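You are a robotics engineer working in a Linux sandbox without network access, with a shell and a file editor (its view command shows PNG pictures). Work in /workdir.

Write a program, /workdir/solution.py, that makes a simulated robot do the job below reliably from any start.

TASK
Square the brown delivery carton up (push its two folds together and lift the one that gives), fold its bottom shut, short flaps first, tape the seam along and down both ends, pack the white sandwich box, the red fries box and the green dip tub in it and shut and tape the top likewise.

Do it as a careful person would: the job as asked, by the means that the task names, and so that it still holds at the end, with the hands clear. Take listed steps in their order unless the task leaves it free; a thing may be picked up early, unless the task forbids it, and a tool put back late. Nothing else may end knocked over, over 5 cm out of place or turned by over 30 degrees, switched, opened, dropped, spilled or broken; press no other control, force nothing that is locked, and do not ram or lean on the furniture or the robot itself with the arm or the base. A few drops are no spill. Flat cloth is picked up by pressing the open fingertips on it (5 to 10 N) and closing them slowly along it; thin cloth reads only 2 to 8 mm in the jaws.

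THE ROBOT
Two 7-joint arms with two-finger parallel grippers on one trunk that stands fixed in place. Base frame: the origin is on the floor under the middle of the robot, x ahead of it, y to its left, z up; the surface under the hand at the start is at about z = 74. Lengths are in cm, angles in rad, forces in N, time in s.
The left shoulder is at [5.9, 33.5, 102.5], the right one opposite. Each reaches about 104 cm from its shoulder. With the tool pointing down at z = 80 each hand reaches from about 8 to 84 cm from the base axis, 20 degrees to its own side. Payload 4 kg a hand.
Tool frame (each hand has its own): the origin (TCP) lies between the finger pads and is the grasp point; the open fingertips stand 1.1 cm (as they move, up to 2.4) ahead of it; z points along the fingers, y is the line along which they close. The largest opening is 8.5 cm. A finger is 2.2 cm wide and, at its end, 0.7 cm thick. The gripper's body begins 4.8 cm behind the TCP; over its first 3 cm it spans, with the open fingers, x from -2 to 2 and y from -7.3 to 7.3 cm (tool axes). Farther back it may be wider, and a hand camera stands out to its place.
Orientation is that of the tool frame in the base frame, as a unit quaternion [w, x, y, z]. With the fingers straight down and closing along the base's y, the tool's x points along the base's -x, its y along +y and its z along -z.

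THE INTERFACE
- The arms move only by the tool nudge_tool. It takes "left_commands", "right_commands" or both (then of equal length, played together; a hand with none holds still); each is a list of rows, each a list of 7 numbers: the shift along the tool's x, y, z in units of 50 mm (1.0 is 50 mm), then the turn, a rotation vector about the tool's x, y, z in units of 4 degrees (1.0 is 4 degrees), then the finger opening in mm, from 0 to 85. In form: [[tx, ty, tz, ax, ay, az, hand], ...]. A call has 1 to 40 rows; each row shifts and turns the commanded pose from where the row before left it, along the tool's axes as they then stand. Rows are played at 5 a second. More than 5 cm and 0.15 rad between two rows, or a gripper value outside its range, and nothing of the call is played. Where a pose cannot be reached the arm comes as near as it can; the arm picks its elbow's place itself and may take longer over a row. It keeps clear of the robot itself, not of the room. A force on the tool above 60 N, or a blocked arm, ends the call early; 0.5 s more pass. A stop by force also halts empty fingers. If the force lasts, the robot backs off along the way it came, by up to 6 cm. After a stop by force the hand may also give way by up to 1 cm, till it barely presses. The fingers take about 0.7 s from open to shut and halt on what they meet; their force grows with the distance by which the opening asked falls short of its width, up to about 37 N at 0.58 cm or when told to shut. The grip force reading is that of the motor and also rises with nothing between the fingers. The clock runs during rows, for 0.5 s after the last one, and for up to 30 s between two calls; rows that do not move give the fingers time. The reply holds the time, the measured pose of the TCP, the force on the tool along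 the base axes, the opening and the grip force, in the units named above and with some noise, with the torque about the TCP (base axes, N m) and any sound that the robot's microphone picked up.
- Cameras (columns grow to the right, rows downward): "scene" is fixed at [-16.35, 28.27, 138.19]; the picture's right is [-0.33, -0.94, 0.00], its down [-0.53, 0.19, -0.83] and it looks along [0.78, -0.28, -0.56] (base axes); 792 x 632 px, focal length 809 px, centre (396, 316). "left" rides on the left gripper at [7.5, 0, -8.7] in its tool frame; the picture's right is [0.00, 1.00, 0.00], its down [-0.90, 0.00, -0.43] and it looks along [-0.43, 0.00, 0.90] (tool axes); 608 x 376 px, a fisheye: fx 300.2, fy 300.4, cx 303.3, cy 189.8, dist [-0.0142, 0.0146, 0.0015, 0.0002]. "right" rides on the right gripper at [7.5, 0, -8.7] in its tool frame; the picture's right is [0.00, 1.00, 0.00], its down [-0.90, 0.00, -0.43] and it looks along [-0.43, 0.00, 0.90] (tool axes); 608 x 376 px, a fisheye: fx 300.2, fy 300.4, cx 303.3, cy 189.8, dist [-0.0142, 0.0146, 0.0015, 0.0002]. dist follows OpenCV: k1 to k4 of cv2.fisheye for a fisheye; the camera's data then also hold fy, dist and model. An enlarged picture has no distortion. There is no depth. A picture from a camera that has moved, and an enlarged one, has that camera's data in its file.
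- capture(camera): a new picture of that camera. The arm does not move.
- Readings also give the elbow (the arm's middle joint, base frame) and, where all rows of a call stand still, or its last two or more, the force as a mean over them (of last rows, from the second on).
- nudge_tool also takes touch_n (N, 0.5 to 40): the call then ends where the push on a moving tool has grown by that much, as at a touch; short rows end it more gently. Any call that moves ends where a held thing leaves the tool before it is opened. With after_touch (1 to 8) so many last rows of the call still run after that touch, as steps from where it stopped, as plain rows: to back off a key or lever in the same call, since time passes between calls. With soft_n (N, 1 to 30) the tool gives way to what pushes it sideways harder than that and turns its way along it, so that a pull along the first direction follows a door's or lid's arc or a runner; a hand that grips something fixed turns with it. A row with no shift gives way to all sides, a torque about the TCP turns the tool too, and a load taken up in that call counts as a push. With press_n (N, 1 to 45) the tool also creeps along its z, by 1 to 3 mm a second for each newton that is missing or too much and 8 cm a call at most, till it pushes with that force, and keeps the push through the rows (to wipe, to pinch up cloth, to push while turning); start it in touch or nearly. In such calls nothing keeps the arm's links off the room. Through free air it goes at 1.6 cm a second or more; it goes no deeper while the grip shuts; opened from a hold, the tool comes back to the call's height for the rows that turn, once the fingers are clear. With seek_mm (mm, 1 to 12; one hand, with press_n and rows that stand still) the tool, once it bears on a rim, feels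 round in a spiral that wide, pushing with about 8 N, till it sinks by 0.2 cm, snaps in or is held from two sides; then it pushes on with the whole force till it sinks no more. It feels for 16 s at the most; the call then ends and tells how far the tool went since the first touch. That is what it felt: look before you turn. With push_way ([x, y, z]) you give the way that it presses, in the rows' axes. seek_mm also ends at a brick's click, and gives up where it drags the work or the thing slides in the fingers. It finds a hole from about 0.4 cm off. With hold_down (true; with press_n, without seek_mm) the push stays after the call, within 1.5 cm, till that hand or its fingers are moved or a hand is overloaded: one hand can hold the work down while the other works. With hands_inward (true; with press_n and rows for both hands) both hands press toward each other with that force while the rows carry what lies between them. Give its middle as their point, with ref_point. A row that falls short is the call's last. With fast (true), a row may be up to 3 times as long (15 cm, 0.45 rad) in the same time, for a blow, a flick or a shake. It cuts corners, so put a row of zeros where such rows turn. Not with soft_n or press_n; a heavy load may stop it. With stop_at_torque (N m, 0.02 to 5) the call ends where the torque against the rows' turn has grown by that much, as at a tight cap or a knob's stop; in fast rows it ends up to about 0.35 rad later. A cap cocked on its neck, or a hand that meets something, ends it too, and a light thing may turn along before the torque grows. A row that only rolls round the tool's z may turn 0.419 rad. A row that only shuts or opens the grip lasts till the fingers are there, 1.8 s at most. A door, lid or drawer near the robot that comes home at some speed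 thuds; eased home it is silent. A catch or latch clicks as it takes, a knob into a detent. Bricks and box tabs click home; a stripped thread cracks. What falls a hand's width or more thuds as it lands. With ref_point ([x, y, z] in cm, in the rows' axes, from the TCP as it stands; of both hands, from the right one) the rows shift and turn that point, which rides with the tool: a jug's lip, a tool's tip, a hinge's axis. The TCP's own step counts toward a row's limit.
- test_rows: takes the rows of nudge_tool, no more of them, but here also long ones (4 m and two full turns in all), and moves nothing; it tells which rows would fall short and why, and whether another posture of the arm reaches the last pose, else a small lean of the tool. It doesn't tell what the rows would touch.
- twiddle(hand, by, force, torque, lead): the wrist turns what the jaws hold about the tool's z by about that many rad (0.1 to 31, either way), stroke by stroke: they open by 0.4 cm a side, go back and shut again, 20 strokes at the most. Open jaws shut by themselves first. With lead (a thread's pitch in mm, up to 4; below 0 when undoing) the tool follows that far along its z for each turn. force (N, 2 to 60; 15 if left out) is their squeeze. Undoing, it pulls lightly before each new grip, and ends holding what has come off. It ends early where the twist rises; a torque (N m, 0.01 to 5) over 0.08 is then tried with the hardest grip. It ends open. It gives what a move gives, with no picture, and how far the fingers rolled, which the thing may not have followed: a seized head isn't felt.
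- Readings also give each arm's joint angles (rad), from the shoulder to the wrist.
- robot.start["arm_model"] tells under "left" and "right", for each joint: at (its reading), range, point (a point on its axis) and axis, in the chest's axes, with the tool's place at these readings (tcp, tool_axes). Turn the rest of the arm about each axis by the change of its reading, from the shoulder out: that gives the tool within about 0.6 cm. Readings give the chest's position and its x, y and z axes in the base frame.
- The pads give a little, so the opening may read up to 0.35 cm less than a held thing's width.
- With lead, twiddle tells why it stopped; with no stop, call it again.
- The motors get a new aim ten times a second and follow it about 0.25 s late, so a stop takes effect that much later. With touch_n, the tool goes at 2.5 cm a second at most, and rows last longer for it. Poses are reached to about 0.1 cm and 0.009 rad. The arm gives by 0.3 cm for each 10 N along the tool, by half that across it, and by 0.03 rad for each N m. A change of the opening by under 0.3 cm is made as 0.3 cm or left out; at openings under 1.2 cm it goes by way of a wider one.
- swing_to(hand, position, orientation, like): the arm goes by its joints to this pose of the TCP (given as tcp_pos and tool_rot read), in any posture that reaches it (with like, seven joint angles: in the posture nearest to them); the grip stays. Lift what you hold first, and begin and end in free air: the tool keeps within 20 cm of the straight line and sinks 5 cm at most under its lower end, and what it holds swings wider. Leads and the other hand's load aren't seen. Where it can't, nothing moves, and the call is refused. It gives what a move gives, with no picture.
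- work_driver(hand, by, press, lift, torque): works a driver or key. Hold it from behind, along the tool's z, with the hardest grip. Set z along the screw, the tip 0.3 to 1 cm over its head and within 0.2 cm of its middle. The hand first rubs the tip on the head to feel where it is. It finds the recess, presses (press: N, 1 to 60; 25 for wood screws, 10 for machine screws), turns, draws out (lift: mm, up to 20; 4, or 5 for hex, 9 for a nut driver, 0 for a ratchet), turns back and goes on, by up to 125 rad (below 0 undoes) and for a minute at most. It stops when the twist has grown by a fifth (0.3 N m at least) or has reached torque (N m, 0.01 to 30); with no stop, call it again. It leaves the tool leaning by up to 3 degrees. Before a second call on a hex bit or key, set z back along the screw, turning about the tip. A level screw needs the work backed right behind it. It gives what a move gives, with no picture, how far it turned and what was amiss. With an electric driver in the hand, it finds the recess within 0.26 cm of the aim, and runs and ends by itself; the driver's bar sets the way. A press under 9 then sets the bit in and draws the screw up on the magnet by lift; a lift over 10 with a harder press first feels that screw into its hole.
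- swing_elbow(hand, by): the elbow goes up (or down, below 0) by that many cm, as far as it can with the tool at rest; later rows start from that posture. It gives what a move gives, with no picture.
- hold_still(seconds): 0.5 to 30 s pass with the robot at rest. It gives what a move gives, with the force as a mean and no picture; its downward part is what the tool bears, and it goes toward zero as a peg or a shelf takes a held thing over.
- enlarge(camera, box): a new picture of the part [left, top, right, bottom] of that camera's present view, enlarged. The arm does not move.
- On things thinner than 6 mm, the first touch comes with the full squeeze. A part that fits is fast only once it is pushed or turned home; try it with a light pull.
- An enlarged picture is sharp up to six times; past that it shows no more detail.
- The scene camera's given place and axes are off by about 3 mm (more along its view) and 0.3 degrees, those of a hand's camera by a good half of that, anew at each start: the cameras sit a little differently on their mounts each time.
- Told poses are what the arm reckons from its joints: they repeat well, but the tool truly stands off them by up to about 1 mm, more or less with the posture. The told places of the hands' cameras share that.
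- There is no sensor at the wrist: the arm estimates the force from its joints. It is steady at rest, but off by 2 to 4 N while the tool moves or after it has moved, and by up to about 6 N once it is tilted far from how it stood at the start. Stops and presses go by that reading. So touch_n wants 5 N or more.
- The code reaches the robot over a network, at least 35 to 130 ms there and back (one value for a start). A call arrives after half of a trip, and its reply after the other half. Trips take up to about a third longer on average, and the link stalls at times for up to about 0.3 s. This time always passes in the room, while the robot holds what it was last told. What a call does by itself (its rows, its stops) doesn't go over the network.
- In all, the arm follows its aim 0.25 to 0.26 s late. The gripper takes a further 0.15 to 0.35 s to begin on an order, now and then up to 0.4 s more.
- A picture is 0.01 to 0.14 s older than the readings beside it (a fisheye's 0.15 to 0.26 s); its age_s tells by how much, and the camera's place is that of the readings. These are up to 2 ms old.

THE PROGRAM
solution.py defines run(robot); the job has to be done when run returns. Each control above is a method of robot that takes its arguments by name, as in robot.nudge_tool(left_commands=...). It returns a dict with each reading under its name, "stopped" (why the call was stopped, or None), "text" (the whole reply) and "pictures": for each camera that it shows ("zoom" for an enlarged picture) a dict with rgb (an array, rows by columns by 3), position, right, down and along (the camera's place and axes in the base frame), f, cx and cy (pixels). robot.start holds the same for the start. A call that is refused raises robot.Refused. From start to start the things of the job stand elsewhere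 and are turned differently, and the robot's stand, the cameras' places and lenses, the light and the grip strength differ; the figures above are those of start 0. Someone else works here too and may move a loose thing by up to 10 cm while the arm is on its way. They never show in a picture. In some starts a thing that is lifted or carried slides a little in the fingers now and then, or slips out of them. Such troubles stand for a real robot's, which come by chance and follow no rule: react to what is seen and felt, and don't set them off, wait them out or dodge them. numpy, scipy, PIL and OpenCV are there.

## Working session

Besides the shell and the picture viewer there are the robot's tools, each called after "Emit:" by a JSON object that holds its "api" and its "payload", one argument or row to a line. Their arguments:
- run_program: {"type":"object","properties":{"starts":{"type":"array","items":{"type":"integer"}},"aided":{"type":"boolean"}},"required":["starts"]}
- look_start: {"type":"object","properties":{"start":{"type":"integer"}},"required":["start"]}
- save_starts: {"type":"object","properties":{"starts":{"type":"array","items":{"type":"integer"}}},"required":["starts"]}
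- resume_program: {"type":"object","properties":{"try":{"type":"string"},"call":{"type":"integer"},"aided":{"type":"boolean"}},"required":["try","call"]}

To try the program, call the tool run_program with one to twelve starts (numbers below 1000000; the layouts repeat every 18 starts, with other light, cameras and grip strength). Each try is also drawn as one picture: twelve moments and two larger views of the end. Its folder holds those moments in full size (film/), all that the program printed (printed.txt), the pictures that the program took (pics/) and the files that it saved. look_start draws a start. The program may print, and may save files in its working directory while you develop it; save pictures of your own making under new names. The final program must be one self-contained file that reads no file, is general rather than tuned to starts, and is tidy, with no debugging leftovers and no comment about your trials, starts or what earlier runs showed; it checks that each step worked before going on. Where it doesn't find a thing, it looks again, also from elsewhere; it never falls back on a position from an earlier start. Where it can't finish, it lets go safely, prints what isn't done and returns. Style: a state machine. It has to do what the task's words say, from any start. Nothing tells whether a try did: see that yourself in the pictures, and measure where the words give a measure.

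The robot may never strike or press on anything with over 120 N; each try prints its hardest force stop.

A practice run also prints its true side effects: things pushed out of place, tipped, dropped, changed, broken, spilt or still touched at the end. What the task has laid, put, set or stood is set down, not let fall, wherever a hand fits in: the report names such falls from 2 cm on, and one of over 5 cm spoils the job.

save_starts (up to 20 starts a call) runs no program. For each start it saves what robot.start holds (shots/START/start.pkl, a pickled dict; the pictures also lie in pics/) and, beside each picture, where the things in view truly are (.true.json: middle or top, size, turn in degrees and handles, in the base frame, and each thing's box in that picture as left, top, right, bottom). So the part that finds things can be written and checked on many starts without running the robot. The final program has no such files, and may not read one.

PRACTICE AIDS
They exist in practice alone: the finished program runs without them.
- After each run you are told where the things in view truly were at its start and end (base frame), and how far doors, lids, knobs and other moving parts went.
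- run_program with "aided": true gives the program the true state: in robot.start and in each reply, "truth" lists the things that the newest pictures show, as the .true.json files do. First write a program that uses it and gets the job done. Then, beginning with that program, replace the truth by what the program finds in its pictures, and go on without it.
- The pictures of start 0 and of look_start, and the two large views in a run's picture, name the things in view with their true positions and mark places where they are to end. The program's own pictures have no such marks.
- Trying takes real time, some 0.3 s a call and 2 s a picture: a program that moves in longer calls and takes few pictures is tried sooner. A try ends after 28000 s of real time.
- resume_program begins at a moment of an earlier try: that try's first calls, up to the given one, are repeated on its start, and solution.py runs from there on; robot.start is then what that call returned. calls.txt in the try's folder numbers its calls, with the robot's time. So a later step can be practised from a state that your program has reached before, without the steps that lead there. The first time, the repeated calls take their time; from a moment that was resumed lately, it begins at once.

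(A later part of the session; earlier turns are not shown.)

```bash
cd /workdir && cat src/50_job*
```

```text
# --------------------------------------------------------------------------------------------- job

class Roller:
    """The tape gun's roller on one face of the carton. A spot is its x, the gun's lean and its height over the top."""

    def __init__(self, job, spot, push):
        self.job, self.spot, self.push = job, spot, push
        self.unloaded = job.arms.force('right')
        self.land()

    def load(self):
        return (self.unloaded - self.job.arms.force('right')) @ self.job.box.R @ self.push

    def overloaded(self):
        return self.load() > 14 or self.job.arms.width('right') > HANDLE + 0.12

    def land(self):
        """Go on toward the card till tape is heard to come off, or the roller bears on it."""
        for _ in range(14):
            self.job.lead(step=0.5, hold=2, right=self.job.roller(self.spot))
            if self.load() > 8 or self.overloaded():
                return
            self.spot = self.spot + 0.25 * self.push
            if 'rip' in self.job.arms.heard:
                return
        raise Trouble('the roller does not meet the carton')

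    def roll(self, *strokes):
        """Roll on by strokes, pressing just so hard that tape comes off in each."""
        for stroke in strokes:
            self.job.lead(step=0.6, hold=2, right=self.job.roller(self.spot, self.spot + stroke))
            self.spot = self.spot + stroke
            if self.overloaded():
                self.spot = self.spot - 0.2 * self.push
            elif 'rip' not in self.job.arms.heard:
                self.spot = self.spot + 0.25 * self.push
                self.land()

    def lift(self, *offsets, to):
        """Leave the face and go round the corner."""
        self.job.lead(step=0.7, turn=5, hold=2, right=self.job.roller(*(self.spot + offset for offset in offsets), to))


class Job:
    """The state machine. Each state does one step, checks it and returns the next state."""

    ATTEMPTS, STEPS = 5, 100     # at the most: of one step, and in all
    COURSE = [(23, -10, -TAIL), (13, -32, -TAIL), (11, 8, 1), (-12, 28, 1), (-13, 58, -TAIL)]     # of the roller, in short

    def __init__(self, robot):
        self.robot = robot
        self.arms = Arms(robot, self.clearance)
        self.eyes = Eyes(robot, self.arms)
        self.box, self.shape = None, Shape(LYING, shear=FLAT)
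        self.bench = self.work = self.gun = self.gun_home = None
        self.food, self.packed = {}, {}     # places outside the carton and in it
        self.rolled, self.taped = False, set()
        self.setbacks = Counter()

    def run(self, state):
        for step in count():
            if not state:
                return
            if step == self.STEPS:
                state = self.give_up
            try:
                state = state()
            except (Trouble, self.robot.Refused) as trouble:
                print(f'{state.__name__}: {trouble}')
                state = self.recover(state, trouble)

    def recover(self, state, trouble):
        """Get clear of everything; then try the step again, or give up."""
        step = state.__name__, self.shape.turns, len(self.food)
        self.setbacks[step] += 1
        if isinstance(trouble, Slip) and trouble.thing == GUN:
            self.gun = Pose.on_table(*trouble.place.p[:2], self.gun.yaw, GUN_HEIGHT)
        elif isinstance(trouble, Slip):
            self.food[trouble.thing] = Pose.on_table(*trouble.place.p[:2], trouble.place.yaw)
        try:
            self.back_off()
        except (Trouble, self.robot.Refused) as more:
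            print(f'back_off: {more}')
        if state == self.give_up:
            return None
        if self.setbacks[step] >= self.ATTEMPTS:
            return self.give_up
        if state in (self.fetch_gun, self.tape, self.return_gun, self.push_gun, self.slide_gun, self.overturn_gun):
            return self.return_gun if self.arms.carrying['right'] else self.locate_gun
        if state in (self.check_square, self.draw_in, self.turn) and self.shape.turns == LYING:
            return self.square if state == self.check_square else self.check_square
        if state == self.inspect:
            return self.inspect if self.rolled else self.fetch_gun
        if state in (self.pack, self.put_in, self.pass_on, self.slide_food):
            return self.pack if any(self.arms.carrying.values()) else self.locate_food
        return state

    # ------------------------------------------------------------------------------------- helpers

    @property
    def deck(self):
        return MIDDLE[self.shape.turns] + 5.3

    def room(self, points):
        """How far points are from the carton and from the leaflet."""
        corners = np.vstack(carton_model(self.shape)['brown'])
        beyond = np.abs(self.box.local(points) - (corners.max(0) + corners.min(0)) / 2) - np.ptp(corners, axis=0) / 2
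        carton = np.linalg.norm(excess(beyond), axis=1) + np.minimum(beyond.max(1), 0)
        return np.minimum(carton, self.bench.leaflet(points))

    def clearance(self, points):
        """The same, and from what lies low on the table or hangs high over it."""
        height = points[:, 2] - TABLE
        return np.minimum.reduce([self.room(points) if self.bench else height - 27, height - 5, 78 - height])

    def lead(self, **order):
        """Arms.move with the ways given in the carton's axes."""
        for hand in set(HANDS) & set(order):
            order[hand] = [self.box @ pose for pose in listed(order[hand])]
        return self.arms.move(**order)

    def rise(self, *hands, height):
        """Lift hands that are lower to that height over the table."""
        aims = {hand: self.arms.aim[hand] for hand in hands if self.arms.aim[hand].p[2] < TABLE + height}
        if aims:
            self.arms.move(**{hand: [within_reach(hand, aim.moved(share * (TABLE + height - aim.p[2]) * Z), REACH - 1)
                                     for share in (0.5, 1)] for hand, aim in aims.items()})

    def back_off(self):
        arms = self.arms
        arms.settle(*HANDS)
        if self.gun_upright():
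            self.rise('right', height=self.deck + 23)
            self.lead(right=self.roller((20, 0, 5)))
        for hand in HANDS:
            if not arms.carrying[hand] and arms.aim[hand].p[2] < TABLE + self.deck + 13:
                arms.set_fingers(hand, min(85, 10 * arms.width(hand) + 10))
                arms.shift(step=1, **{hand: -2.5 * arms.aim[hand].R[:, 2] + Z})
        self.rise(*(hand for hand in HANDS if arms.carrying[hand] != GUN), height=self.deck + 14)

    def close_in(self, name, place, find, ways, near=2.0):
        """Go to the start of the ways that suit a thing's place and look, till it is seen in that place."""
        for attempt in range(6):
            hovering = {hand: [within_reach(hand, way[0], REACH), *way[1:]] for hand, way in ways(place).items()}
            self.arms.travel(**hovering)
            seen = find(place)
            if seen and place.gap(seen)[0] < near and place.gap(seen)[1] < 4 * near:
                return seen
            place = seen or self.look_around(name, place, find, list(hovering))
            if name == CARTON:
                self.box = place
        raise Trouble(f'the {name} does not stay in one place')

    def look_around(self, name, place, find, hands):
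        """Look for a thing again from higher up and from other sides."""
        for offset in (vec(-8, 0, 0), vec(-4, 9, 0), vec(-4, -9, 0), vec(18, 6, 0), vec(14, -18, 0)):
            self.arms.travel(**{hand: overlooking(hand, place.p + offset - 16 * SIDE[hand] * (len(hands) - 1) * Y) for hand in hands})
            seen = find(place)
            if seen:
                return seen
        raise Trouble(f'the {name} is not to be seen')

    def slide(self, name, place, hands, handy):
        """Slide a thing by a fingertip on its top, the shortest free way to a place that is handy."""
        balls, top = placed(thing_balls(name), place), place.p + (SIZE[name][2] if name in SIZE else GUN_HEIGHT) * Z

        def gap(shift):
            points = balls[:, :3] + shift
            gaps = [self.room(points), self.bench.edge.local(points)[:, 1], np.abs(self.bench.off_board(points)),
                    *(outside(other.local(points), SIZE[n][0] / 2, SIZE[n][1] / 2) for n, other in self.food.items() if n != name)]
            if name != GUN:
                gaps.append(outside(self.gun.local(points) + 4 * X, 15, 7))
            return np.min(gaps - balls[:, 3])

        for length, angle in product((3, 6, 10, 15, 21), range(0, 360, 20)):
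            shift = length * rot(Z, angle) @ X
            if min(gap(share * shift) for share in np.linspace(0.1, 1, 7)) > min(gap(0 * X), 0) - 0.2:
                ways = {hand: way for hand in hands if (way := sliding(hand, top, shift, self.room))}
                if ways and handy(place.moved(0.75 * shift)):
                    break
        else:
            raise Trouble(f'the {name} lies where no hand gets at it')
        arms, hand = self.arms, min(ways, key=lambda hand: ways[hand][0].R[2, 2])
        self.stand_by(hand)
        arms.travel(**{hand: ways[hand]})
        if not arms.move(step=0.3, touch=6, **{hand: ways[hand][1].moved(-2 * Z)}):
            raise Trouble(f'the fingertip misses the {name}')
        pressed = arms.aim[hand].moved(-(0.35 if name == GUN else 0.15) * Z)
        arms.move(step=0.6, hold=1, **{hand: [pressed, pressed.moved(shift), pressed.moved(shift + 3 * Z)]})
        self.rise(hand, height=18)
        return place.moved(shift)

    def stand_by(self, hand):
        """Take the other hand out of this one's way."""
        if hand == 'right':
            self.arms.travel(left=parked('left'))
        else:
            self.arms.travel(right=within_reach('right', self.box @ watching('right', self.deck)))

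    def find_carton(self, near=2.0, **ways):
        """Go to the start of ways given in the carton's axes and see where it stands."""
        self.box = self.close_in(CARTON, self.box, lambda guess: self.eyes.carton(guess, self.shape),
                                 lambda box: {hand: [box @ pose for pose in listed(way)] for hand, way in ways.items()}, near)

    def watch(self):
        """Turn both hands' cameras on the carton."""
        self.arms.travel(**{hand: within_reach(hand, self.box @ watching(hand, self.deck)) for hand in HANDS})

    def looks_like(self, *shapes):
        """Take on the likeliest of the shapes and tell if it is the first."""
        self.shape, self.box = self.eyes.likeliest(self.box, shapes)
        return self.shape == shapes[0]

    # ------------------------------------------------------------------------- finding and squaring

    def survey(self):
        found = self.eyes.survey()
        for places in ([(55, 22), (72, -40)], [(62, 10), (60, -52)], [(45, 34), (62, -18)], None):
            missing = [name for name in (CARTON, GUN, *SIZE) if name not in found]
            if not missing:
                break
            if places is None:
                raise Trouble('not found: ' + ', '.join(missing))
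            self.arms.travel(**{hand: overlooking(hand, place) for hand, place in zip(HANDS, places)})
            found = {**found, **self.eyes.survey()}
        self.box, self.gun = found.pop(CARTON), found.pop(GUN)
        self.food = {name: found[name] for name in SIZE}
        self.bench = Bench(self.box, self.eyes.table_edge(self.box), self.gun, self.food)
        return self.square

    def make_room(self):
        """Slide the flat to the right, for the left hand to fit in between it and the food."""
        tip = at_fold(-1, -10, 2.5, 12)
        self.find_carton(left=[tip.moved(8 * Z), tip])
        before = self.box
        self.lead(step=1.5, left=tip)
        self.lead(step=0.2, touch=7, left=tip.moved(-2.4 * Z))
        self.arms.shift(step=0.5, left=3.5 * before.R[:, 0])
        self.find_carton(near=5, left=tip.moved(vec(2, 0, 8)))
        if before.local(self.box.p)[0] < 1:
            raise Trouble('the flat does not slide')
        return self.square

    def square(self):
        """Push the folds together, lift the right one, and work the creases till the walls stay square."""
        arms = self.arms
        self.looks_like(*(Shape(LYING, shear) for shear in (FLAT, 15, 30, 45, 60, 75, 90)))
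        start = self.shape.shear
        if crowded(self.box, self.food):
            return self.make_room

        def slid(flat, angle):
            """The carton's place at an angle of its walls: it slides away from the food as they rise."""
            return flat.moved(np.interp(angle, [max(start, 25), 120], [0, self.bench.squaring_shift(flat, self.food)]) * flat.R[:, 0])

        def hands(flat, angles, gap=0.0, height=0.0):
            (lean, low), high = fold_posture(flat), wall_tilt(slid(flat, 135))
            ways = {'left': [], 'right': []}
            for angle in angles:
                tips = (at_folds(angle, lean, np.interp(angle, [30, 90], [low, high]), gap) if angle <= 90 else
                        at_walls(angle, high, np.interp(angle, [90, 105, 135], [17, 16.6, 15.8])))
                for hand, tip in zip(HANDS, tips):
                    ways[hand].append(slid(flat, angle) @ tip.moved(height * Z))
            return ways

        def ahead(flat):
            hovers, ways = hands(flat, [start], 1.5, 10), hands(flat, [start, 90, 135])
            return {hand: hovers[hand] + ways[hand] for hand in HANDS}

        flat = self.box = self.close_in(CARTON, self.box, lambda guess: self.eyes.carton(guess, self.shape), ahead)
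        arms.move(step=2, **hands(flat, [start], 1.5, 2.5))
        arms.move(step=1.2, hold=1, **hands(flat, [start], 1.5))
        arms.move(step=0.3, **hands(flat, [start]))
        for angles in ((15, 20), (25, 30), (35, 40), (45, 50), range(55, 91, 5), (91, 95, 100, 105), (110, 115, 120), (125, 130, 135)):
            if angles[-1] > start:
                arms.move(step=0.7, **hands(flat, [angle for angle in angles if angle > start]))
                self.box = slid(flat, angles[-1])
                if arms.squeeze(flat) > 32:
                    raise Trouble('the folds do not give')
        self.shape = Shape(LYING)
        arms.wait(10)
        self.lead(step=1, right=leaning(slid(flat, 135))[::-1])
        return self.check_square

    def check_square(self):
        self.watch()
        if not self.looks_like(*(Shape(LYING, shear) for shear in (90, 60, 30, FLAT))):
            raise Trouble('the carton does not stay square')
        self.work = self.bench.work_place(BOTTOM_UP, self.food)
        return self.draw_in if overreach(self.box) else self.turn

    def draw_in(self):
        """Lean the carton to the end of its hinges and push it to the left, into the right hand's reach."""
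        way, goal = leaning(self.box), self.box.moved(-(overreach(self.box) + 3.5) * self.box.R[:, 0])
        self.arms.travel(left=within_reach('left', goal @ watching('left', self.deck)), right=[self.box @ pose for pose in way])
< truncated lines 296-394 >
...if self.put_right():
            return self.fold_long
        self.lead(step=2, left=flap([rest], 40, 7) + flap([rest], 40))
        arms.set_fingers('left', 0)
        if not 0.1 < arms.width('left') < 0.9:
            raise Trouble(f'the fingers missed the {name} flap')
        if side < 0:
            self.lead(step=1.5, hold=2, right=holder)
        self.lead(left=flap(range(rest + 5, 46, 5)))
        if side < 0:
            self.lead(step=2, right=[holder[0], holder[0].moved(12 * X)])
        self.lead(left=flap(range(50, 76, 5)))
        arms.wait(8)
        self.lead(left=flap(range(70, 39, -5)))
        arms.set_fingers('left', 30)
        self.lead(hold=1, left=flap([40], 40, 7))
        if not self.looks_like(self.shape._replace(**{name: 38}), self.shape._replace(**{name: 5})):
            raise Trouble(f'the {name} flap has sprung back')
        return self.fold_long if self.shape.far < 30 else self.fetch_gun

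    # -------------------------------------------------------------------------------------- taping

    def fetch_gun(self):
        arms = self.arms

        def way(gun):
            skew = gun_skew(gun)
            grip = (gun @ gun_grip(skew)).opened(55 + 0.4 * abs(skew))
            upright = [self.box @ taping(x, self.deck + z, lean) @ gun_grip() for x, lean, z in self.COURSE]
            lifted = within_reach('right', grip.moved(3 * Z), LADEN)
            return {'right': [grip.moved(7 * Z), grip] + upending(lifted, upright[0], self.room) + upright}

        if not self.rolled:
            arms.travel(left=[self.box @ pose for pose in holding(self.deck)])
        self.gun = self.close_in(GUN, self.gun, self.eyes.gun, way)
        self.gun_home = self.gun_home or self.gun
        self.take_handle(way(self.gun)['right'][1])
        arms.carrying['right'], arms.held['right'] = GUN, gun_grip()
        arms.move(step=0.7, right=[within_reach('right', arms.aim['right'].moved(lift * Z), LADEN) for lift in (1, 3)])
        return self.return_gun if self.rolled else self.tape

    def lower(self, hand, tool, name):
        """Bring a hand down beside or round a thing, feeling for anything in its way."""
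        if self.arms.move(step=0.5, hold=1, touch=7, **{hand: [over(tool, 5), tool]}):
            raise Trouble(f'the fingers do not get down beside the {name}')

    def take_handle(self, tool):
        self.lower('right', tool, GUN)
        self.arms.set_fingers('right', 0)
        if abs(self.arms.width('right') - HANDLE) > 0.25:
            self.arms.set_fingers('right', 70)
            raise Trouble('the fingers missed the handle')

    def locate_gun(self):
        """See how the gun lies. One that has fallen may have to be tipped over, slid, turned round or turned over."""
        self.gun = self.look_around(GUN, self.gun, self.eyes.fallen_gun, ['right'])
        if on_edge(self.gun) or (turn := gun_turn(self.gun, self.room)):
            return self.push_gun
        return self.slide_gun if turn is None else self.fetch_gun if face_up(self.gun) else self.overturn_gun

    def slide_gun(self):
        self.gun = self.slide(GUN, self.gun, ['right'], lambda place: gun_turn(place, self.room) is not None)
        return self.locate_gun

    def push_gun(self):
        """Tip the gun onto its back, or push its handle round toward the hand."""
        way = toppling(self.gun) if on_edge(self.gun) else turning(self.gun, np.clip(gun_turn(self.gun, self.room), -90, 90))
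        self.arms.travel(right=[within_reach('right', way[0].moved(9 * Z), REACH), *way])
        self.lower('right', way[0], GUN)
        self.arms.move(step=0.5, hold=2, touch=15, right=way)
        self.rise('right', height=18)
        return self.locate_gun

    def overturn_gun(self):
        """Stand the gun on its nose by a grip that lets it swivel, roll it half round and lay it on its back."""
        def way(gun):
            up, down = overturning(gun)
            return {'right': [up[0].moved(9 * Z).opened(55), *up, *down]}

        arms = self.arms
        self.gun = self.close_in(GUN, self.gun, self.eyes.overturned_gun, way)
        up, down = overturning(self.gun)
        self.take_handle(up[0])
        arms.set_fingers('right', 10 * HANDLE - 3)
        arms.move(step=1, turn=6, right=up + down[:1])
        arms.move(step=0.5, hold=1, touch=15, right=down)
        self.release('right')
        self.rise('right', height=14)
        return self.locate_gun

    def gun_upright(self):
        return self.arms.carrying['right'] == GUN and (self.arms.aim['right'] @ self.arms.held['right'].inverse()).R[2, 2] < 0.5

    def roller(self, *spots):
        """The tool's poses for spots of the gun's roller: its x, the gun's lean, its height over the carton's top."""
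        return [taping(x, self.deck + z, lean) @ self.arms.held['right'] for x, lean, z in spots]

    def tape(self):
        """Hold the long flaps shut and roll the tape up the right end, along the seam and down the left end."""
        arms, deck = self.arms, self.deck
        arms.move(right=upending(arms.aim['right'], self.box @ self.roller(self.COURSE[0])[0], self.room))
        self.find_carton(left=holding(deck))
        self.lead(step=2, left=[on_long_flaps(deck, 12), on_long_flaps(deck, 7)])
        self.lead(step=1, left=on_long_flaps(deck, 0))
        self.lead(step=0.4, hold=3, left=on_long_flaps(deck, -2.2))

        self.lead(step=1.5, hold=2, right=self.roller((19, -32, -TAIL), (15.5, -32, -TAIL)))
        roller = Roller(self, vec(14.5, -32, -TAIL), -X)
        roller.roll(*[(0, 0, TAIL / 2 - 0.1)] * 2)
        roller.lift((1.5, 7, 0.4), (1.5, 22, 2.8), to=(11.4, 8, 2.6))
        roller = Roller(self, vec(11.4, 8, 2), -Z)
        roller.roll(*[(-2.8, 0, 0)] * 3)
        self.lead(step=0.7, left=on_long_flaps(deck, 2, 85))
        self.lead(left=[on_long_flaps(deck, 3, 0).moved(-3 * X), beside_seam(deck, 3)])
        self.lead(step=0.5, hold=3, left=[beside_seam(deck, 0), beside_seam(deck, -1.5)])
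        roller.roll(*[(-3, 4, 0)] * 5)
        roller.lift((-0.4, 2, 1.3), (-3, 12, 1.1), to=(-15.2, 58, -1))
        roller = Roller(self, vec(-14.5, 58, -1), X)
        roller.roll(*[(0, 0, 0.5 - TAIL / 2)] * 2)
        self.cut_tape(roller.spot)

        self.shape, self.rolled = Shape(self.shape.turns, short=90, near=90, far=90), True
        self.lead(step=1, left=beside_seam(deck, 4))
        self.lead(left=beside_seam(deck, 8).moved(-10 * X))
        return self.return_gun

    def cut_tape(self, spot):
        """Lean the blade onto the tape, then take the gun back over the carton."""
        for lean in (49, 45, 41, 37, 33):
            self.lead(turn=2, hold=2, right=self.roller((spot[0], lean, spot[2])))
            if self.arms.heard.endswith('snap'):
                break
        self.lead(step=0.7, right=self.roller((-16.5, lean, spot[2])))
        self.lead(right=self.roller((-17, 24, 4), (20, 0, 5)))

    def return_gun(self):
        arms = self.arms
        self.gun = gun_rest(self.gun_home)
        if self.gun_upright():
            lifted = within_reach('right', (self.gun @ gun_grip()).moved(4 * Z), LADEN)
            arms.move(right=upending(lifted, self.box @ self.roller(self.COURSE[0])[0], self.room)[::-1])
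        self.set_down('right', self.gun, 4)
        if not self.eyes.gun(self.gun):
            raise Trouble('the tape gun is not lying in its place')
        return self.inspect

    def inspect(self):
        """See that the flaps are shut and that the tape runs along the seam and down both ends."""
        self.watch()
        turns = self.shape.turns
        shut = self.looks_like(Shape(turns, short=90, near=90, far=90), Shape(turns, short=77, near=38, far=38))
        self.rolled = False
        if not shut or not self.eyes.taped(self.box, self.deck):
            raise Trouble('the tape does not cover the seam and both ends')
        self.taped.add(turns)
        if turns == UPRIGHT:
            return self.finish
        far = not all(self.grip('right', name, {name: place}, packing=True) for name, place in self.food.items())
        self.work = self.bench.work_place(UPRIGHT, self.food, far)
        return self.turn

    # ------------------------------------------------------------------------------------- packing

    def grip(self, hand, name, food, packing=False):
        return choose_grip(hand, name, food, self.box, self.room, packing)

    def pack(self):
        """Choose how to go on with the next piece of food: it may first have to be passed on, or slid to where it can be."""
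        name = next(iter(self.food))
        self.put_back()
        self.put_right()
        if self.grip('right', name, self.food, packing=True):
            return self.put_in
        return self.pass_on if any(self.grip(hand, name, self.food) for hand in HANDS) else self.slide_food

    def put_in(self):
        arms, name = self.arms, next(iter(self.food))
        self.pick('right', name, 22, lambda held: self.box @ berths(name, held, self.packed)[0], packing=True)
        lowered, final = (berth @ arms.held['right'] for berth in berths(name, arms.held['right'], self.packed))
        self.find_carton(right=[lowered.moved(21 * Z), lowered])
        self.lead(step=1.5, right=[lowered.moved(21 * Z), lowered.moved(7 * Z)])
        if not self.lead(step=0.5, touch=8, right=lowered.moved(0.5 * Z)):
            self.lead(step=0.4, hold=2, right=[final.moved(0.5 * Z), final])
        place = arms.pose('right') @ arms.held['right'].inverse()
        if place.p[2] - TABLE + SIZE[name][2] > self.deck - 0.5:
            raise Trouble(f'the {name} does not go in')
        self.release('right')
        self.food[name] = Pose.on_table(*place.p[:2], place.yaw, place.p[2] - TABLE)
        arms.move(step=2, hold=1, right=arms.aim['right'].moved((TABLE + 22 - place.p[2]) * Z))
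        return self.locate_food

    def locate_food(self):
        """See whether the piece of food that was held last lies in the carton, or where else."""
        name = next(iter(self.food))
        guess, find = self.food[name], lambda place: self.eyes.food(name, place)
        hand = min(HANDS, key=lambda hand: self.arms.pose(hand).gap(guess)[0])
        seen = self.food[name] = find(guess) or self.look_around(name, guess, find, [hand])
        if outside(self.box.local(seen.p), HALF_LENGTH, HALF_WIDTH) < -1.5:
            self.packed[name] = self.box.inverse() @ self.food.pop(name)
        elif self.bench.off_board(seen.p) < 0:
            self.food[name] = Pose.on_table(*seen.p[:2], seen.yaw, BOARD)
        return self.pack if self.food else self.fold_short

    def pass_on(self):
        """Take a piece of food by any grip and set it down beside the carton."""
        name = next(iter(self.food))
        hand = 'left' if self.grip('left', name, self.food) else 'right'
        lift = 8 if self.box.local(self.food[name].p)[0] < -HALF_LENGTH else 22

        def spot(held):
            turns = range(0, 360, 15 if name == TUB else 180)
            return min((self.bench.spot(self.box) @ Pose(0 * X, rot(Z, turn)) for turn in turns),
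                       key=lambda place: awkwardness(hand, place @ held, self.box))

        self.pick(hand, name, lift, spot)
        place = spot(self.arms.held[hand])
        self.set_down(hand, place, lift - 1)
        self.food[name] = place
        return self.pack

    def slide_food(self):
        name = next(iter(self.food))
        self.food[name] = self.slide(name, self.food[name], HANDS,
                                     lambda place: any(self.grip(hand, name, {**self.food, name: place}) for hand in HANDS))
        return self.locate_food

    def pick(self, hand, name, lift, goal, packing=False):
        """Take a piece of food and lift it, in a posture that suits the place to which a grip takes it."""
        arms = self.arms

        def grip(place):
            self.food[name] = place
            choice = self.grip(hand, name, self.food, packing)
            if not choice:
                raise Trouble(f'the {hand} hand has no grip on the {name} where it lies')
            return choice

        def way(place):
            turned, held = grip(place)
            aloft = [within_reach(hand, (end @ held).moved(lift * Z)) for end in (turned, goal(held))]
            return {hand: [over(turned @ held, 8).opened(78), turned @ held, *aloft, goal(held) @ held]}

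        self.stand_by(hand)
        place = self.close_in(name, self.food[name], lambda guess: self.eyes.food(name, guess), way)
        self.food.update({other: self.eyes.food(other, guess) or guess for other, guess in self.food.items() if other != name})
        self.food[name], held = grip(place)
        tool = self.food[name] @ held
        arms.travel(**{hand: [over(tool, 5), *way(self.food[name])[hand][1:]]})
        self.lower(hand, tool, name)
        if not arms.grasp(hand, SIZE[name][1], 5):
            arms.set_fingers(hand, 78)
            raise Trouble(f'the fingers missed the {name}')
        arms.carrying[hand], arms.held[hand] = name, held
        arms.shift(step=0.7, **{hand: 2 * Z})
        self.rise(hand, height=tool.p[2] - TABLE + lift)

    def set_down(self, hand, place, height=7):
        """Put what a hand carries at the place and lift the hand off it."""
        arms = self.arms
        tool, reach = place @ arms.held[hand], LADEN if arms.carrying[hand] == GUN else REACH
        arms.travel(**{hand: [within_reach(hand, tool.moved(height * Z), reach), tool]})
        arms.move(step=1.2, **{hand: within_reach(hand, tool.moved(3 * Z), reach)})
        arms.move(step=0.5, hold=2, touch=12, **{hand: [tool.moved(0.8 * Z), tool.moved(0.4 * Z), tool]})
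        self.release(hand)
        tool = arms.aim[hand]
        arms.move(step=1.5, hold=1, **{hand: [over(tool, 3), within_reach(hand, over(tool, 7), REACH)]})

    def put_back(self):
        """Set down what the hands hold where it came from."""
        for hand, thing in self.arms.carrying.items():
            if thing:
                self.set_down(hand, gun_rest(self.gun_home) if thing == GUN else self.food[thing])

    def release(self, hand):
        self.arms.carrying[hand] = None
        self.arms.set_fingers(hand, max(50, 10 * self.arms.width(hand) + 8))

    # -------------------------------------------------------------------------------------- ending

    def finish(self):
        self.arms.travel(**{hand: parked(hand) for hand in HANDS})
        print('The carton is packed and taped.')

    def give_up(self):
        """Set down what the hands hold and tell what is left to do."""
        steps = {'squaring the carton': self.work, 'taping its bottom': BOTTOM_UP in self.taped,
                 'packing it': self.bench and not self.food, 'taping its top': UPRIGHT in self.taped}
        print('Not done: ' + (', '.join(step for step, done in steps.items() if not done) or 'tidying up'))
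        self.put_back()


def run(robot):
    job = Job(robot)
    job.run(job.survey)
```

```bash
cd /workdir && cat dev/v41.py; cat build.sh; cat dev/hook.py
```

```text
NOMAIN=1
exec(open('dev/v39.py').read())
cases=[(f'257:{n}',lambda n=n:eyes_at('038_start257',n),dict(centre=[57.8,-4.1,76.8],yaw=-140,tilt=90,foot_top_z=[74]),Pose.on_table(55,0,-100)) for n in (252,256,260,264)]
def add(f):
    r=load(f); cases.append((f[5:8]+f[14:17]+f[22:27],lambda f=f:eyes_of(load(f)),r['truth'][TN[SANDWICH]],r['guess']))
for f in sorted(glob.glob('runs/036_*/look_*_food.pkl')+glob.glob('runs/039_*/look_*_food.pkl')):
    r=load(f); t=r['truth'][TN[SANDWICH]]
    if r['name']==SANDWICH and t['tilt']>45 and TN[SANDWICH] in r['fresh']: add(f)
for f in [f for f in sorted(glob.glob('runs/035_*/look_*_food.pkl'))[::5] if load(f)['name']==SANDWICH]: add(f)
def parts(views, grid, length, width):
    shades = np.array([view.sample(view.shade, grid) for view in views])
    bare = np.array([view.sample(view.maps['bare'], grid) for view in views])
    brown = np.array([view.sample(view.maps['brown'], grid) for view in views])
    ink = np.array([view.sample(view.maps['print'], grid) for view in views])>0
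    out=[]
    for hide in (0,1):
        shown=(np.abs(bare) > 0.99)
        if hide: shown=shown&(np.array([cv2.morphologyEx(b,cv2.MORPH_OPEN,square(9)) for b in brown])<0)
        shown=shown.astype(np.float32)
        def mean(values, size,least=1.5):
            return cv2.blur((values * shown).sum(0), size) / np.maximum(cv2.blur(shown.sum(0), size), least)
        edges, slopes = [], np.gradient(shades, axis=(1, 2))
        for axis, strip, half in ((0, (length - 8, 1), width // 2), (1, (1, width - 6), length // 2)):
            steps = np.abs([cv2.blur(slope, tuple(np.minimum(strip, 16))) for slope in slopes[axis]])
            edges += [np.roll(mean(np.minimum(steps / 0.06, 1), strip), side * half, axis) for side in (-1, 1)]
        flaws = (bare < 0) | (shades < -0.9) | (np.hypot(*slopes) > 0.09)
        base=(np.min(edges, 0) + np.mean(edges, 0)) / 2; ins=(length-6,width-6)
        text=mean(ink,(34,3))
        out+=[base-mean(flaws,ins),base-mean(flaws,ins)+.4*text,base-mean(flaws&~ink,ins)+.3*text]
    return out
span=np.arange(-120,120)/4; grid = np.stack(np.meshgrid(span, span, [0.0]), -1)[:, :, 0]; near=np.linalg.norm(grid,axis=2)<23
if len(sys.argv)>1:
  for lab,ey,t,g in cases[int(sys.argv[1])::2]:
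    c=np.array(t['centre']); v=ey().look(); T=np.zeros(6); F=np.zeros(6)
    for (w,h),turn in product(((5.6,4.3),(4.3,5.6)),range(-90,90,4)):
        fr=Pose(vec(*g.p[:2],75.2 if t['foot_top_z'][0]>75 else 74),rot(Z,g.yaw+turn)); P=fr.point(grid+h*Z); S=np.array(parts(v,P,54,round(4*w)))*near
        d=np.linalg.norm((P-c)[...,:2],axis=2); ok=(d<1)&(abs(wrap(fr.yaw-t['yaw'],180))<6)
        if ok.any(): T=np.maximum(T,S[:,ok].max(1))
        F=np.maximum(F,S[:,d>3].max(1))
    print(lab,f"t{t['tilt']:3}",' '.join(f'{100*a:3.0f}/{100*b:<3.0f}' for a,b in zip(T,F)),flush=True)
#!/bin/bash
# build.sh            -> final solution.py
# build.sh stub|log [extra.py] [025_start4:123 ...] [stop=inspect,pack] -> with dev hook (resumable at these state entries)
cd /workdir
python3 - "$@" <<'P'
import sys,glob,json,pickle
a=sys.argv[1:]
parts=[open(f).read().rstrip('\n') for f in sorted(glob.glob('src/*.py'))]
s='\n\n\n'.join(parts)+'\n'
if a:
    am=pickle.load(open('shots/0/start.pkl','rb'))['arm_model']; res={}
    for x in a[1:]:
        if ':' in x:
            run,n=x.split(':'); T={l.split()[0]:float(l.split()[1]) for l in open(f'runs/{run}/calls.txt') if l[0].isdigit()}
            res[T[n]]=json.load(open(f'runs/{run}/states.json'))[n]
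    stop=[y for x in a if x.startswith('stop=') for y in x[5:].split(',')]
    s+=f"STUB={a[0]=='stub'}\nRESUME={res}\nSTOP_AT={stop}\nARM_MODEL={am}\n"+open('dev/hook.py').read()
    for f in a[1:]:
        if f.endswith('.py'): s+=open(f).read()
open('solution.py','w').write(s); compile(s,'solution.py','exec'); print(len(s.splitlines()),'lines')
P

# ======================================================================================== dev hook
import json, pickle, sys, time, traceback
np.set_printoptions(precision=2, suppress=True, linewidth=200)
LOGF = open('log.txt', 'w')
def log(*a):
    print(*a, file=LOGF); LOGF.flush()
_print = print
def f3(v, n=1): return '(' + ' '.join(f'{x:.{n}f}' for x in v) + ')'
TN = {SANDWICH: 'white sandwich box', FRIES: 'red fries box', TUB: 'green dip tub', GUN: 'red tape gun'}

class Tap:
    """wraps the robot: logs each call, keeps the truth"""
    def __init__(s, robot):
        s.r = robot; s.start = robot.start; s.Refused = robot.Refused; s.truth = {}; s.n = 0; s.job = None; s.fresh = set(); s.inhand = {}; s.seen = {}
        s.take(robot.start); s.last = robot.start
    def take(s, r):
        if 'left_tcp_pos' in r: s.fresh = set()
        for t in r.get('truth', []) or []:
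            k = t['name'].replace('brown delivery carton', 'C'); s.truth[k] = t; s.fresh.add(k)
        if 'left_tcp_pos' in r: s.last = r
    def where(s):
        f = sys._getframe(2); out = []
        while f:
            if isinstance(f.f_locals.get('self'), (Job, Roller)) and f.f_code.co_name not in ('lead', 'go', 'run', '<lambda>', 'state', '__init__'):
                out.append(f'{f.f_code.co_name}:{f.f_lineno - JOB0}')
            f = f.f_back
        return '<'.join(out[:2])
    def brief(s):
        o = ''
        for k, t in s.truth.items():
            if 'now' in t and abs(t['now']) > 1.5 and 'back wall' not in k and 'right wall' not in k:
                if 'bottom' in k and s.job and s.job.shape.turns > 1 and abs(t['now'] - 90) < 2: continue
                o += f" {''.join(w[0] if w != 'back' else 'K' for w in k.split()[1:])}={t['now']:.0f}"
        tb = true_box(s)
        if tb and s.job and s.job.box:
            o += f" d{f3(s.job.box.local(tb.p)[:2])} {wrap(tb.yaw - s.job.box.yaw):.0f} t{s.truth['C'].get('tilt')}"
        if s.job:
            for h, thing in s.job.arms.carrying.items():
                if thing and TN[thing] in s.fresh:
                    w, x, y, z = s.last[h + '_tool_rot']; P = Pose(np.array(s.last[h + '_tcp_pos']), Rotation.from_quat([x, y, z, w]).as_matrix())
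                    o += f" in{f3(P.local(np.array(s.truth[TN[thing]]['centre'])))}"
        return o
    def slide(s):
        for n, k in TN.items():
            if k in s.fresh and s.job:
                c = np.array(s.truth[k]['centre']); was = s.seen.get(k)
                if was is None or np.linalg.norm(c - was) > .6:
                    s.seen[k] = c
                    if was is not None and n not in s.job.arms.carrying.values(): log(f"   MOVED {n} {f3(was)} -> {f3(c)} yaw {s.truth[k]['yaw']} tilt {s.truth[k]['tilt']}")
        for h, thing in s.job.arms.carrying.items() if s.job else ():
            if not thing: s.inhand.pop(h, None)
            elif TN[thing] in s.fresh:
                w, x, y, z = s.last[h + '_tool_rot']; P = Pose(np.array(s.last[h + '_tcp_pos']), Rotation.from_quat([x, y, z, w]).as_matrix())
                now = P.local(np.array(s.truth[TN[thing]]['centre'])); was = s.inhand.get(h)
                if was is None or np.linalg.norm(now - was) > .4:
                    s.inhand[h] = now
                    if was is not None: log(f'   SLIDE {thing} {f3(was)} -> {f3(now)}')
                    if STUB: record(s.job.eyes, 'hand', {h: s.capture(camera=h)['pictures'][h]}, name=thing, inhand=now)
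    def __getattr__(s, name):
        def call(**kw):
            s.n += 1
            try: r = getattr(s.r, name)(**kw)
            except s.Refused as e:
                log(f'[{s.n}] {s.where()} REFUSED {name} {e}'); s.n -= 1; raise
            s.take(r)
            if name in ('capture', 'enlarge', 'test_rows'): return r
            o = f"[{s.n}] {r['time_s']:.0f}s {s.where()}" + ('' if name == 'nudge_tool' else ' ' + name)
            B = s.job.box if s.job and s.job.box else Pose(vec(0, 0, 0), np.eye(3))
            for h in HANDS:
                if h + '_commands' in kw or kw.get('hand') == h:
                    p = np.array(r[h + '_tcp_pos']); aim = s.job.arms.aim[h]
                    o += f" |{h[0]} p{f3(B.local(p))} e{f3((p - aim.p) @ B.R)} F{f3(np.array(r[h + '_ft_force']) @ B.R, 0)}"
                    if s.job.arms.carrying[h] == GUN and s.where().split(':')[0] in ('land', 'roll', 'lift', 'cut_tape', 'tape', ''):
                        w, x, y, z = r[h + '_tool_rot']; G = Pose(p, Rotation.from_quat([x, y, z, w]).as_matrix()) @ s.job.arms.held[h].inverse()
                        o += f" ROL{f3(B.local(G.point(ROLLER)) - s.job.deck * Z, 2)} M{f3(np.array(r[h + '_moment']) @ B.R, 2)}"
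                    if r[h + '_width'] > .05: o += f" w{r[h + '_width']:.2f}/{r[h + '_finger_force']:.0f}"
                    o += ' q' + f3(r[h + '_joint angles'])
                    if kw.get('like'): o += ' like' + f3(np.array(r[h + '_joint angles']) - kw['like'])
            if r.get('stopped'): o += ' STOP ' + str(r['stopped'])[:150]
            extra = [l[:150] for l in r['text'].split('\n') if not l.startswith(('time_s', 'left_', 'right_', 'chest', 'left joints', 'right joints', 'stop'))]
            b = s.brief()
            log(o + (' ' + str(extra) if extra else '') + (' =>' + b if b != getattr(s, 'lastb', None) else '')); s.lastb = b
            s.slide()
            return r
        return call

def true_box(tap):
    t = tap.truth
    if 'C' not in t: return None
    c = t['C']
    if 'C left wall' in t and 'C right wall' in t and t['C left wall']['now'] > 70 and c['tilt'] > 20:
        l, r = np.array(t['C left wall']['centre']), np.array(t['C right wall']['centre'])
        yaw = heading(r - l); 
        if c['tilt'] > 80 and c['tilt'] < 100 and abs(wrap(c['yaw'] - yaw, 180)) < 8: yaw += wrap(c['yaw'] - yaw, 180)
        return Pose.on_table(*((l + r) / 2)[:2], yaw)
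    return Pose.on_table(*c['centre'][:2], c['yaw'])
def true_shape(tap):
    t = tap.truth; c = t['C']
    lw = t['C left wall']['now'] if 'C left wall' in t else 2
    z = c['centre'][2] - TABLE
    turns = LYING if z < 2.5 else UPRIGHT if z < 8 else BOTTOM_UP if z < 15.5 else ON_ITS_SIDE
    end = 'bottom' if turns == BOTTOM_UP else 'top'
    g = lambda n: t.get(f'C {n} {end} flap', {}).get('now', 0)
    near, far = ('front', 'back') if turns == BOTTOM_UP else ('back', 'front')
    return Shape(turns, lw, min(g('left'), g('right')), g(near), g(far))
def true_thing(tap, name):
    t = tap.truth.get(TN[name])
    if not t: return None
    if name == GUN:
        if 45 < t['tilt'] < 135: return None
        return Pose.on_table(*t['centre'][:2], t['yaw'], GUN_HEIGHT) @ Pose(0 * X, rot(X, 180 * (t['tilt'] > 90))) @ Pose(vec(3.65, .9, 0), np.eye(3))
    return Pose.on_table(*t['centre'][:2], t['yaw'], t['foot_top_z'][0] - TABLE)

RECORDS = []
def record(eyes, kind, pics, **kw):
    tap = eyes.robot; out = {}
    for cam, p in pics.items():
        out[cam] = {k: v for k, v in p.items() if k != 'rgb'}
        out[cam]['png'] = cv2.imencode('.png', np.ascontiguousarray(p['rgb']), [cv2.IMWRITE_PNG_COMPRESSION, 1])[1]
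    plain = lambda v: ('Pose', v.p, v.R) if isinstance(v, Pose) else ('Shape', *v) if isinstance(v, Shape) else [plain(x) for x in v] if isinstance(v, (list, tuple)) else v
    rec = dict(kind=kind, n=tap.n, where=tap.where(), pics=out, truth=dict(tap.truth), fresh=set(tap.fresh), carrying=dict(eyes.arms.carrying), held=plain([eyes.arms.held[h] for h in HANDS]),
               reading={k: v for k, v in tap.last.items() if k not in ('pictures', 'truth')}, **{k: plain(v) for k, v in kw.items()})
    pickle.dump(rec, open(f'look_{tap.n:04d}_{kind}.pkl', 'wb'))

RealEyes = Eyes
_best_fit = best_fit; AG = []
def best_fit(*a):
    r = _best_fit(*a); AG.append(agreement(a[0], a[1], r)); return r
class CamTap:
    def __init__(s, tap): s.tap = tap; s.pics = {}
    def capture(s, camera):
        r = s.tap.capture(camera=camera); s.pics[camera] = r['pictures'][camera]; return r
    def __getattr__(s, n): return getattr(s.tap, n)
class TruthEyes(RealEyes):
    """real vision, checked against the truth; with STUB the truth is used"""
    def __init__(s, robot, arms):
        RealEyes.__init__(s, CamTap(robot), arms)
    def both(s, kind, real, truth, period=360, **kw):
        AG.clear(); t0 = time.process_time()
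        try: seen = real()
        except Exception:
            if not STUB: raise
            log(traceback.format_exc()); seen = None
        record(s, kind, {c: s.robot.pics[c] for c in s.views}, **kw)
        t = truth() if s.robot.truth and ('C' in s.robot.truth or kind in ('gun', 'food', 'down')) else None
        o = f'   see {kind} {kw.get("name", "")}'
        if isinstance(seen, Pose): o += f' {f3(seen.p[:2])} {seen.yaw:.0f}' + (f' err{f3(t.local(seen.p)[:2])} {wrap(seen.yaw - t.yaw, period):.1f}' if t else '')
        else: o += f' {tuple(seen) if isinstance(seen, Shape) else seen}' + (' WRONG ' + str(t) if t and seen != t else '')
        log(o, f3(AG[-1], 2) if AG else '', f'{time.process_time() - t0:.1f}s')
        return t if STUB and t else seen
    def survey(s):
        out = RealEyes.survey(s); record(s, 'survey', s.robot.pics)
        log('   survey', {k: (f3(v.p[:2]), round(v.yaw)) for k, v in out.items()})
        if STUB:
            out.update({n: true_thing(s.robot, n) for n in SIZE}); out[CARTON] = true_box(s.robot)
            out.setdefault(GUN, Pose.on_table(95, -25, 45, 3))
        return out
    def carton(s, guess, shape):
        return s.both('carton', lambda: RealEyes.carton(s, guess, shape), lambda: true_box(s.robot), guess=guess, shape=shape)
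    def likeliest(s, box, shapes):
        def truth():
            t = true_shape(s.robot)
            return min(shapes, key=lambda x: 1000 * abs(x.turns - t.turns) + sum(abs(a - b) for a, b in zip(x[1:], t[1:])))
        got = []
        def real():
            got.extend(RealEyes.likeliest(s, box, shapes)); return got[0]
        shape = s.both('likeliest', real, truth, guess=box, shapes=list(shapes))
        return shape, true_box(s.robot) if STUB else got[1]
    def taped(s, box, deck):
        return s.both('taped', lambda: RealEyes.taped(s, box, deck), lambda: True, guess=box, deck=deck)
    def gun(s, guess):
        r = s.both('gun', lambda: RealEyes.gun(s, guess), lambda: true_thing(s.robot, GUN) if TN[GUN] in s.robot.fresh else None, guess=guess)
        return r if r and face_up(r) else None
    def fallen_gun(s, guess):
        r = RealEyes.fallen_gun(s, guess); record(s, 'fallen', {c: s.robot.pics[c] for c in s.views}, guess=guess); t = s.robot.truth.get(TN[GUN])
        log('   see fallen', r and f"{f3(r.point(vec(-3.65, -.9, 0)))} {r.yaw:.0f} face {f3(r.R[:, 2])}", t and f"true {t['centre']} {t['yaw']} tilt {t['tilt']} {TN[GUN] in s.robot.fresh}")
        return r
    def overturned_gun(s, guess):
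        r = s.both('down', lambda: RealEyes.overturned_gun(s, guess), lambda: true_thing(s.robot, GUN) if TN[GUN] in s.robot.fresh else None, guess=guess)
        return r if r and not face_up(r) else None
    def food(s, name, guess):
        def truth():
            g = true_thing(s.robot, name)
            return g._replace(R=guess.R) if name == TUB else g @ Pose(0 * X, rot(Z, 180)) if abs(wrap(g.yaw - guess.yaw)) > 90 else g
        r = s.both('food', lambda: RealEyes.food(s, name, guess), truth, 180, guess=guess, name=name)
        for n in SIZE if s.robot.truth and 'locate' in s.robot.where() else ():
            t = s.robot.truth.get(TN[n]); b = true_box(s.robot)
            if t and TN[n] in s.robot.fresh: log('   inside', n, f3(b.local(np.array(t['centre']))), f"{wrap(t['yaw'] - b.yaw, 180):.0f}", t['tilt'])
        return r

def enc(v):
    if isinstance(v, Pose): return {'~P': [v.p.tolist(), v.R.tolist(), None if v.grip is None else float(v.grip)]}
    if isinstance(v, Shape): return {'~S': [float(x) if isinstance(x, float) else int(x) for x in v]}
    if isinstance(v, Bench): return {'~B': enc(vars(v))}
    if isinstance(v, set): return {'~s': list(v)}
    if isinstance(v, dict): return {k: enc(x) for k, x in v.items()}
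    if isinstance(v, np.generic): return v.item()
    return v
def dec(v):
    if not isinstance(v, dict): return v
    if '~P' in v: return Pose(np.array(v['~P'][0]), np.array(v['~P'][1]), v['~P'][2])
    if '~S' in v: return Shape(*v['~S'])
    if '~s' in v: return set(v['~s'])
    if '~B' in v:
        b = Bench.__new__(Bench); vars(b).update(dec(v['~B'])); return b
    return {k: dec(x) for k, x in v.items()}
STATES = {}
def logged(job, tap, name):
    real = getattr(Job, name)
    def state(self):
        if sys._getframe(1).f_code.co_name == 'run':
            STATES[tap.n] = dict(state=name, job=enc({k: v for k, v in vars(job).items() if k not in ('robot', 'arms', 'eyes', 'setbacks')}),
                                 arms=enc({k: getattr(job.arms, k) for k in ('aim', 'carrying', 'held')}), truth=tap.truth.copy())
            json.dump(STATES, open('states.json', 'w')); log(f'>> {name} at call {tap.n}')
            if name in STOP_AT: return None
        return real(self)
    state.__name__ = name
    setattr(Job, name, state)
def resume(job, tap, robot):
    st = RESUME[min(RESUME, key=lambda t: abs(t - robot.start['time_s']))]
    tap.truth = {**st['truth'], **tap.truth}
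    vars(job).update(dec(st['job'])); vars(job.arms).update(dec(st['arms']))
    if not hasattr(job.bench, 'gun'): job.bench.gun = job.gun_home or job.gun
    if 'experiment' in globals(): return experiment(job, tap)
    job.run(getattr(job, st['state']))

JOB0 = Roller.__init__.__code__.co_firstlineno - 6
def run(robot):
    global print, Eyes
    tap = Tap(robot)
    def print(*a, **k):
        _print(*a, **k)
        if not k: log('!!', *a)
    Eyes = TruthEyes
    if 'arm_model' not in robot.start: tap.start = {**tap.hold_still(seconds=0.5), 'arm_model': ARM_MODEL}
    job = Job(tap); tap.job = job
    try:
        for name in ('square', 'turn', 'fold_short', 'fold_long', 'fetch_gun', 'tape', 'return_gun', 'inspect', 'pack', 'finish', 'make_room', 'check_square', 'draw_in', 'locate_gun', 'push_gun', 'overturn_gun', 'locate_food', 'put_in', 'pass_on', 'slide_food', 'slide_gun'): logged(job, tap, name)
        if RESUME: resume(job, tap, robot)
        else: job.run(job.survey)
    except Exception:
        log(traceback.format_exc()); raise
```

```bash
cd /workdir && sed -n 294,398p src/50_job.py
```

```text
        way, goal = leaning(self.box), self.box.moved(-(overreach(self.box) + 3.5) * self.box.R[:, 0])
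        self.arms.travel(left=within_reach('left', goal @ watching('left', self.deck)), right=[self.box @ pose for pose in way])
        self.lead(step=1, right=way)
        self.box = goal
        self.lead(step=0.8, right=way[::-1])
        return self.check_square

    # ------------------------------------------------------------------------------------- turning

    def turn(self):
        """Give the carton a quarter turn away from the robot, on its way to the work place."""
        before, after = self.shape, Shape(self.shape.turns + 1)
        self.carry(self.box.toward(self.work, 0.5) if before.turns == BOTTOM_UP else self.work, 90)
        if before.turns == LYING:
            self.looks_like(after, before)
        else:
            self.looks_like(after)
            self.shape = max(after, before, key=lambda shape: self.eyes.tails(self.box, shape.turns))
        if self.shape != after:
            raise Trouble('the carton has not turned')
        return {BOTTOM_UP: self.fold_short, ON_ITS_SIDE: self.turn, UPRIGHT: self.pack}[self.shape.turns]

    def carry(self, goal, angle):
        """Take the carton between both hands and set it down at the goal, turned by 0 or 90 degrees."""
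        turns = self.shape.turns
        heights = MIDDLE[turns], MIDDLE[turns + angle // 90]
        offset = {ON_ITS_SIDE: -2 * Y, UPRIGHT: 2 * Z}.get(turns, 0 * Z)

        def hands(box, *stages):
            """Both ways through stages of share of the way, lift and gap."""
            tilts = [least_tilt(place, lambda tilt: pivot((height + 4) * Z, tilt, 3)) for place, height in zip((box, goal), heights)]
            ways = {'left': [], 'right': []}
            for share, lift, gap in stages:
                c, s = cos_sin(share * angle)
                middle = (heights[0] * c + heights[1] * s + lift) * Z + rot(X, -share * angle) @ offset
                place = box.toward(goal, share)
                ways['left'].append(place @ turner(middle, 15 + angle * (0.5 - share), gap))
                ways['right'].append(place @ pivot(middle, tilts[0] + share * (tilts[1] - tilts[0]), gap))
            return ways

        def go(*stages, **order):
            self.arms.move(**hands(self.box, *stages), **order)

        aloft = [(share, 1.2 if angle else 2, -0.5) for share in np.linspace(0, 1, 13)]
        self.box = self.close_in(CARTON, self.box, lambda guess: self.eyes.carton(guess, self.shape),
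                                 lambda box: hands(box, (0, 4, 5), *aloft[::3], (1, 4, 5)))
        go((0, 0, 2), step=2)
        go((0, 0, -0.5), step=0.4, hold=3)
        if self.arms.spread(self.box) < 0.2:
            go((0, 0, 4), step=1)
            raise Trouble('the hands do not feel the carton')
        go(*aloft, step=1, turn=4)
        go((1, 0.1, -0.5), step=0.3, hold=2)
        go((1, 0.1, 1), step=0.4)
        go((1, 0.1, 4), (1, 4, 5), step=2, hold=1)
        self.box = goal

    def put_right(self):
        """Carry the carton back to the work place if it has left it. Tells whether it had."""
        distance, angle = self.box.gap(self.work)
        if distance > 4 or angle > 12:
            self.carry(self.work, 0)
            return True
        return False

    # ------------------------------------------------------------------------------------- folding

    def fold_short(self):
        """Press both short flaps in past level, so that they stay nearly flat."""
        deck, deepest = self.deck, 130 if self.shape.turns == BOTTOM_UP else 120

        def flaps(angles, shift=0 * X):
            return {hand: [at_short_flap(SIDE[hand], deck, angle).moved(shift * vec(SIDE[hand], 1, 1)) for angle in angles]
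                    for hand in HANDS}

        hovers = flaps([-20], vec(2, 0, 5))
        self.find_carton(**{hand: hovers[hand] + way for hand, way in flaps([0, 60, deepest]).items()})
        if self.put_right():
            return self.fold_short
        self.lead(step=2, **flaps([-20]))
        self.lead(step=1, **flaps(range(-10, deepest + 1, 10)))
        self.arms.wait(10)
        self.lead(step=1.2, **flaps(range(deepest - 10, 49, -10)))
        self.lead(step=2, **{hand: way + hovers[hand] for hand, way in flaps([20], 2 * Z).items()})
        self.watch()
        if not self.looks_like(self.shape._replace(short=77), self.shape._replace(short=20)):
            raise Trouble('the short flaps do not stay down')
        return self.fold_long

    def fold_long(self):
        """Crease the next long flap over the short ones, which the right hand holds down for the first."""
        arms, deck = self.arms, self.deck
        side, name = (-1, 'near') if self.shape.near < 30 else (1, 'far')
        rest = getattr(self.shape, name)

        def flap(angles, grip=0, back=0.0):
            return [at_long_flap(side, deck, angle, grip, back) for angle in angles]

        holder = [on_short_flaps(deck, height) for height in (12, 3, -1.5)] if side < 0 else watching('right', deck)
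        self.find_carton(left=flap([rest], 40, 7) + flap([rest, 75]), right=holder)
        if self.put_right():
            return self.fold_long
        self.lead(step=2, left=flap([rest], 40, 7) + flap([rest], 40))
        arms.set_fingers('left', 0)
        if not 0.1 < arms.width('left') < 0.9:
```

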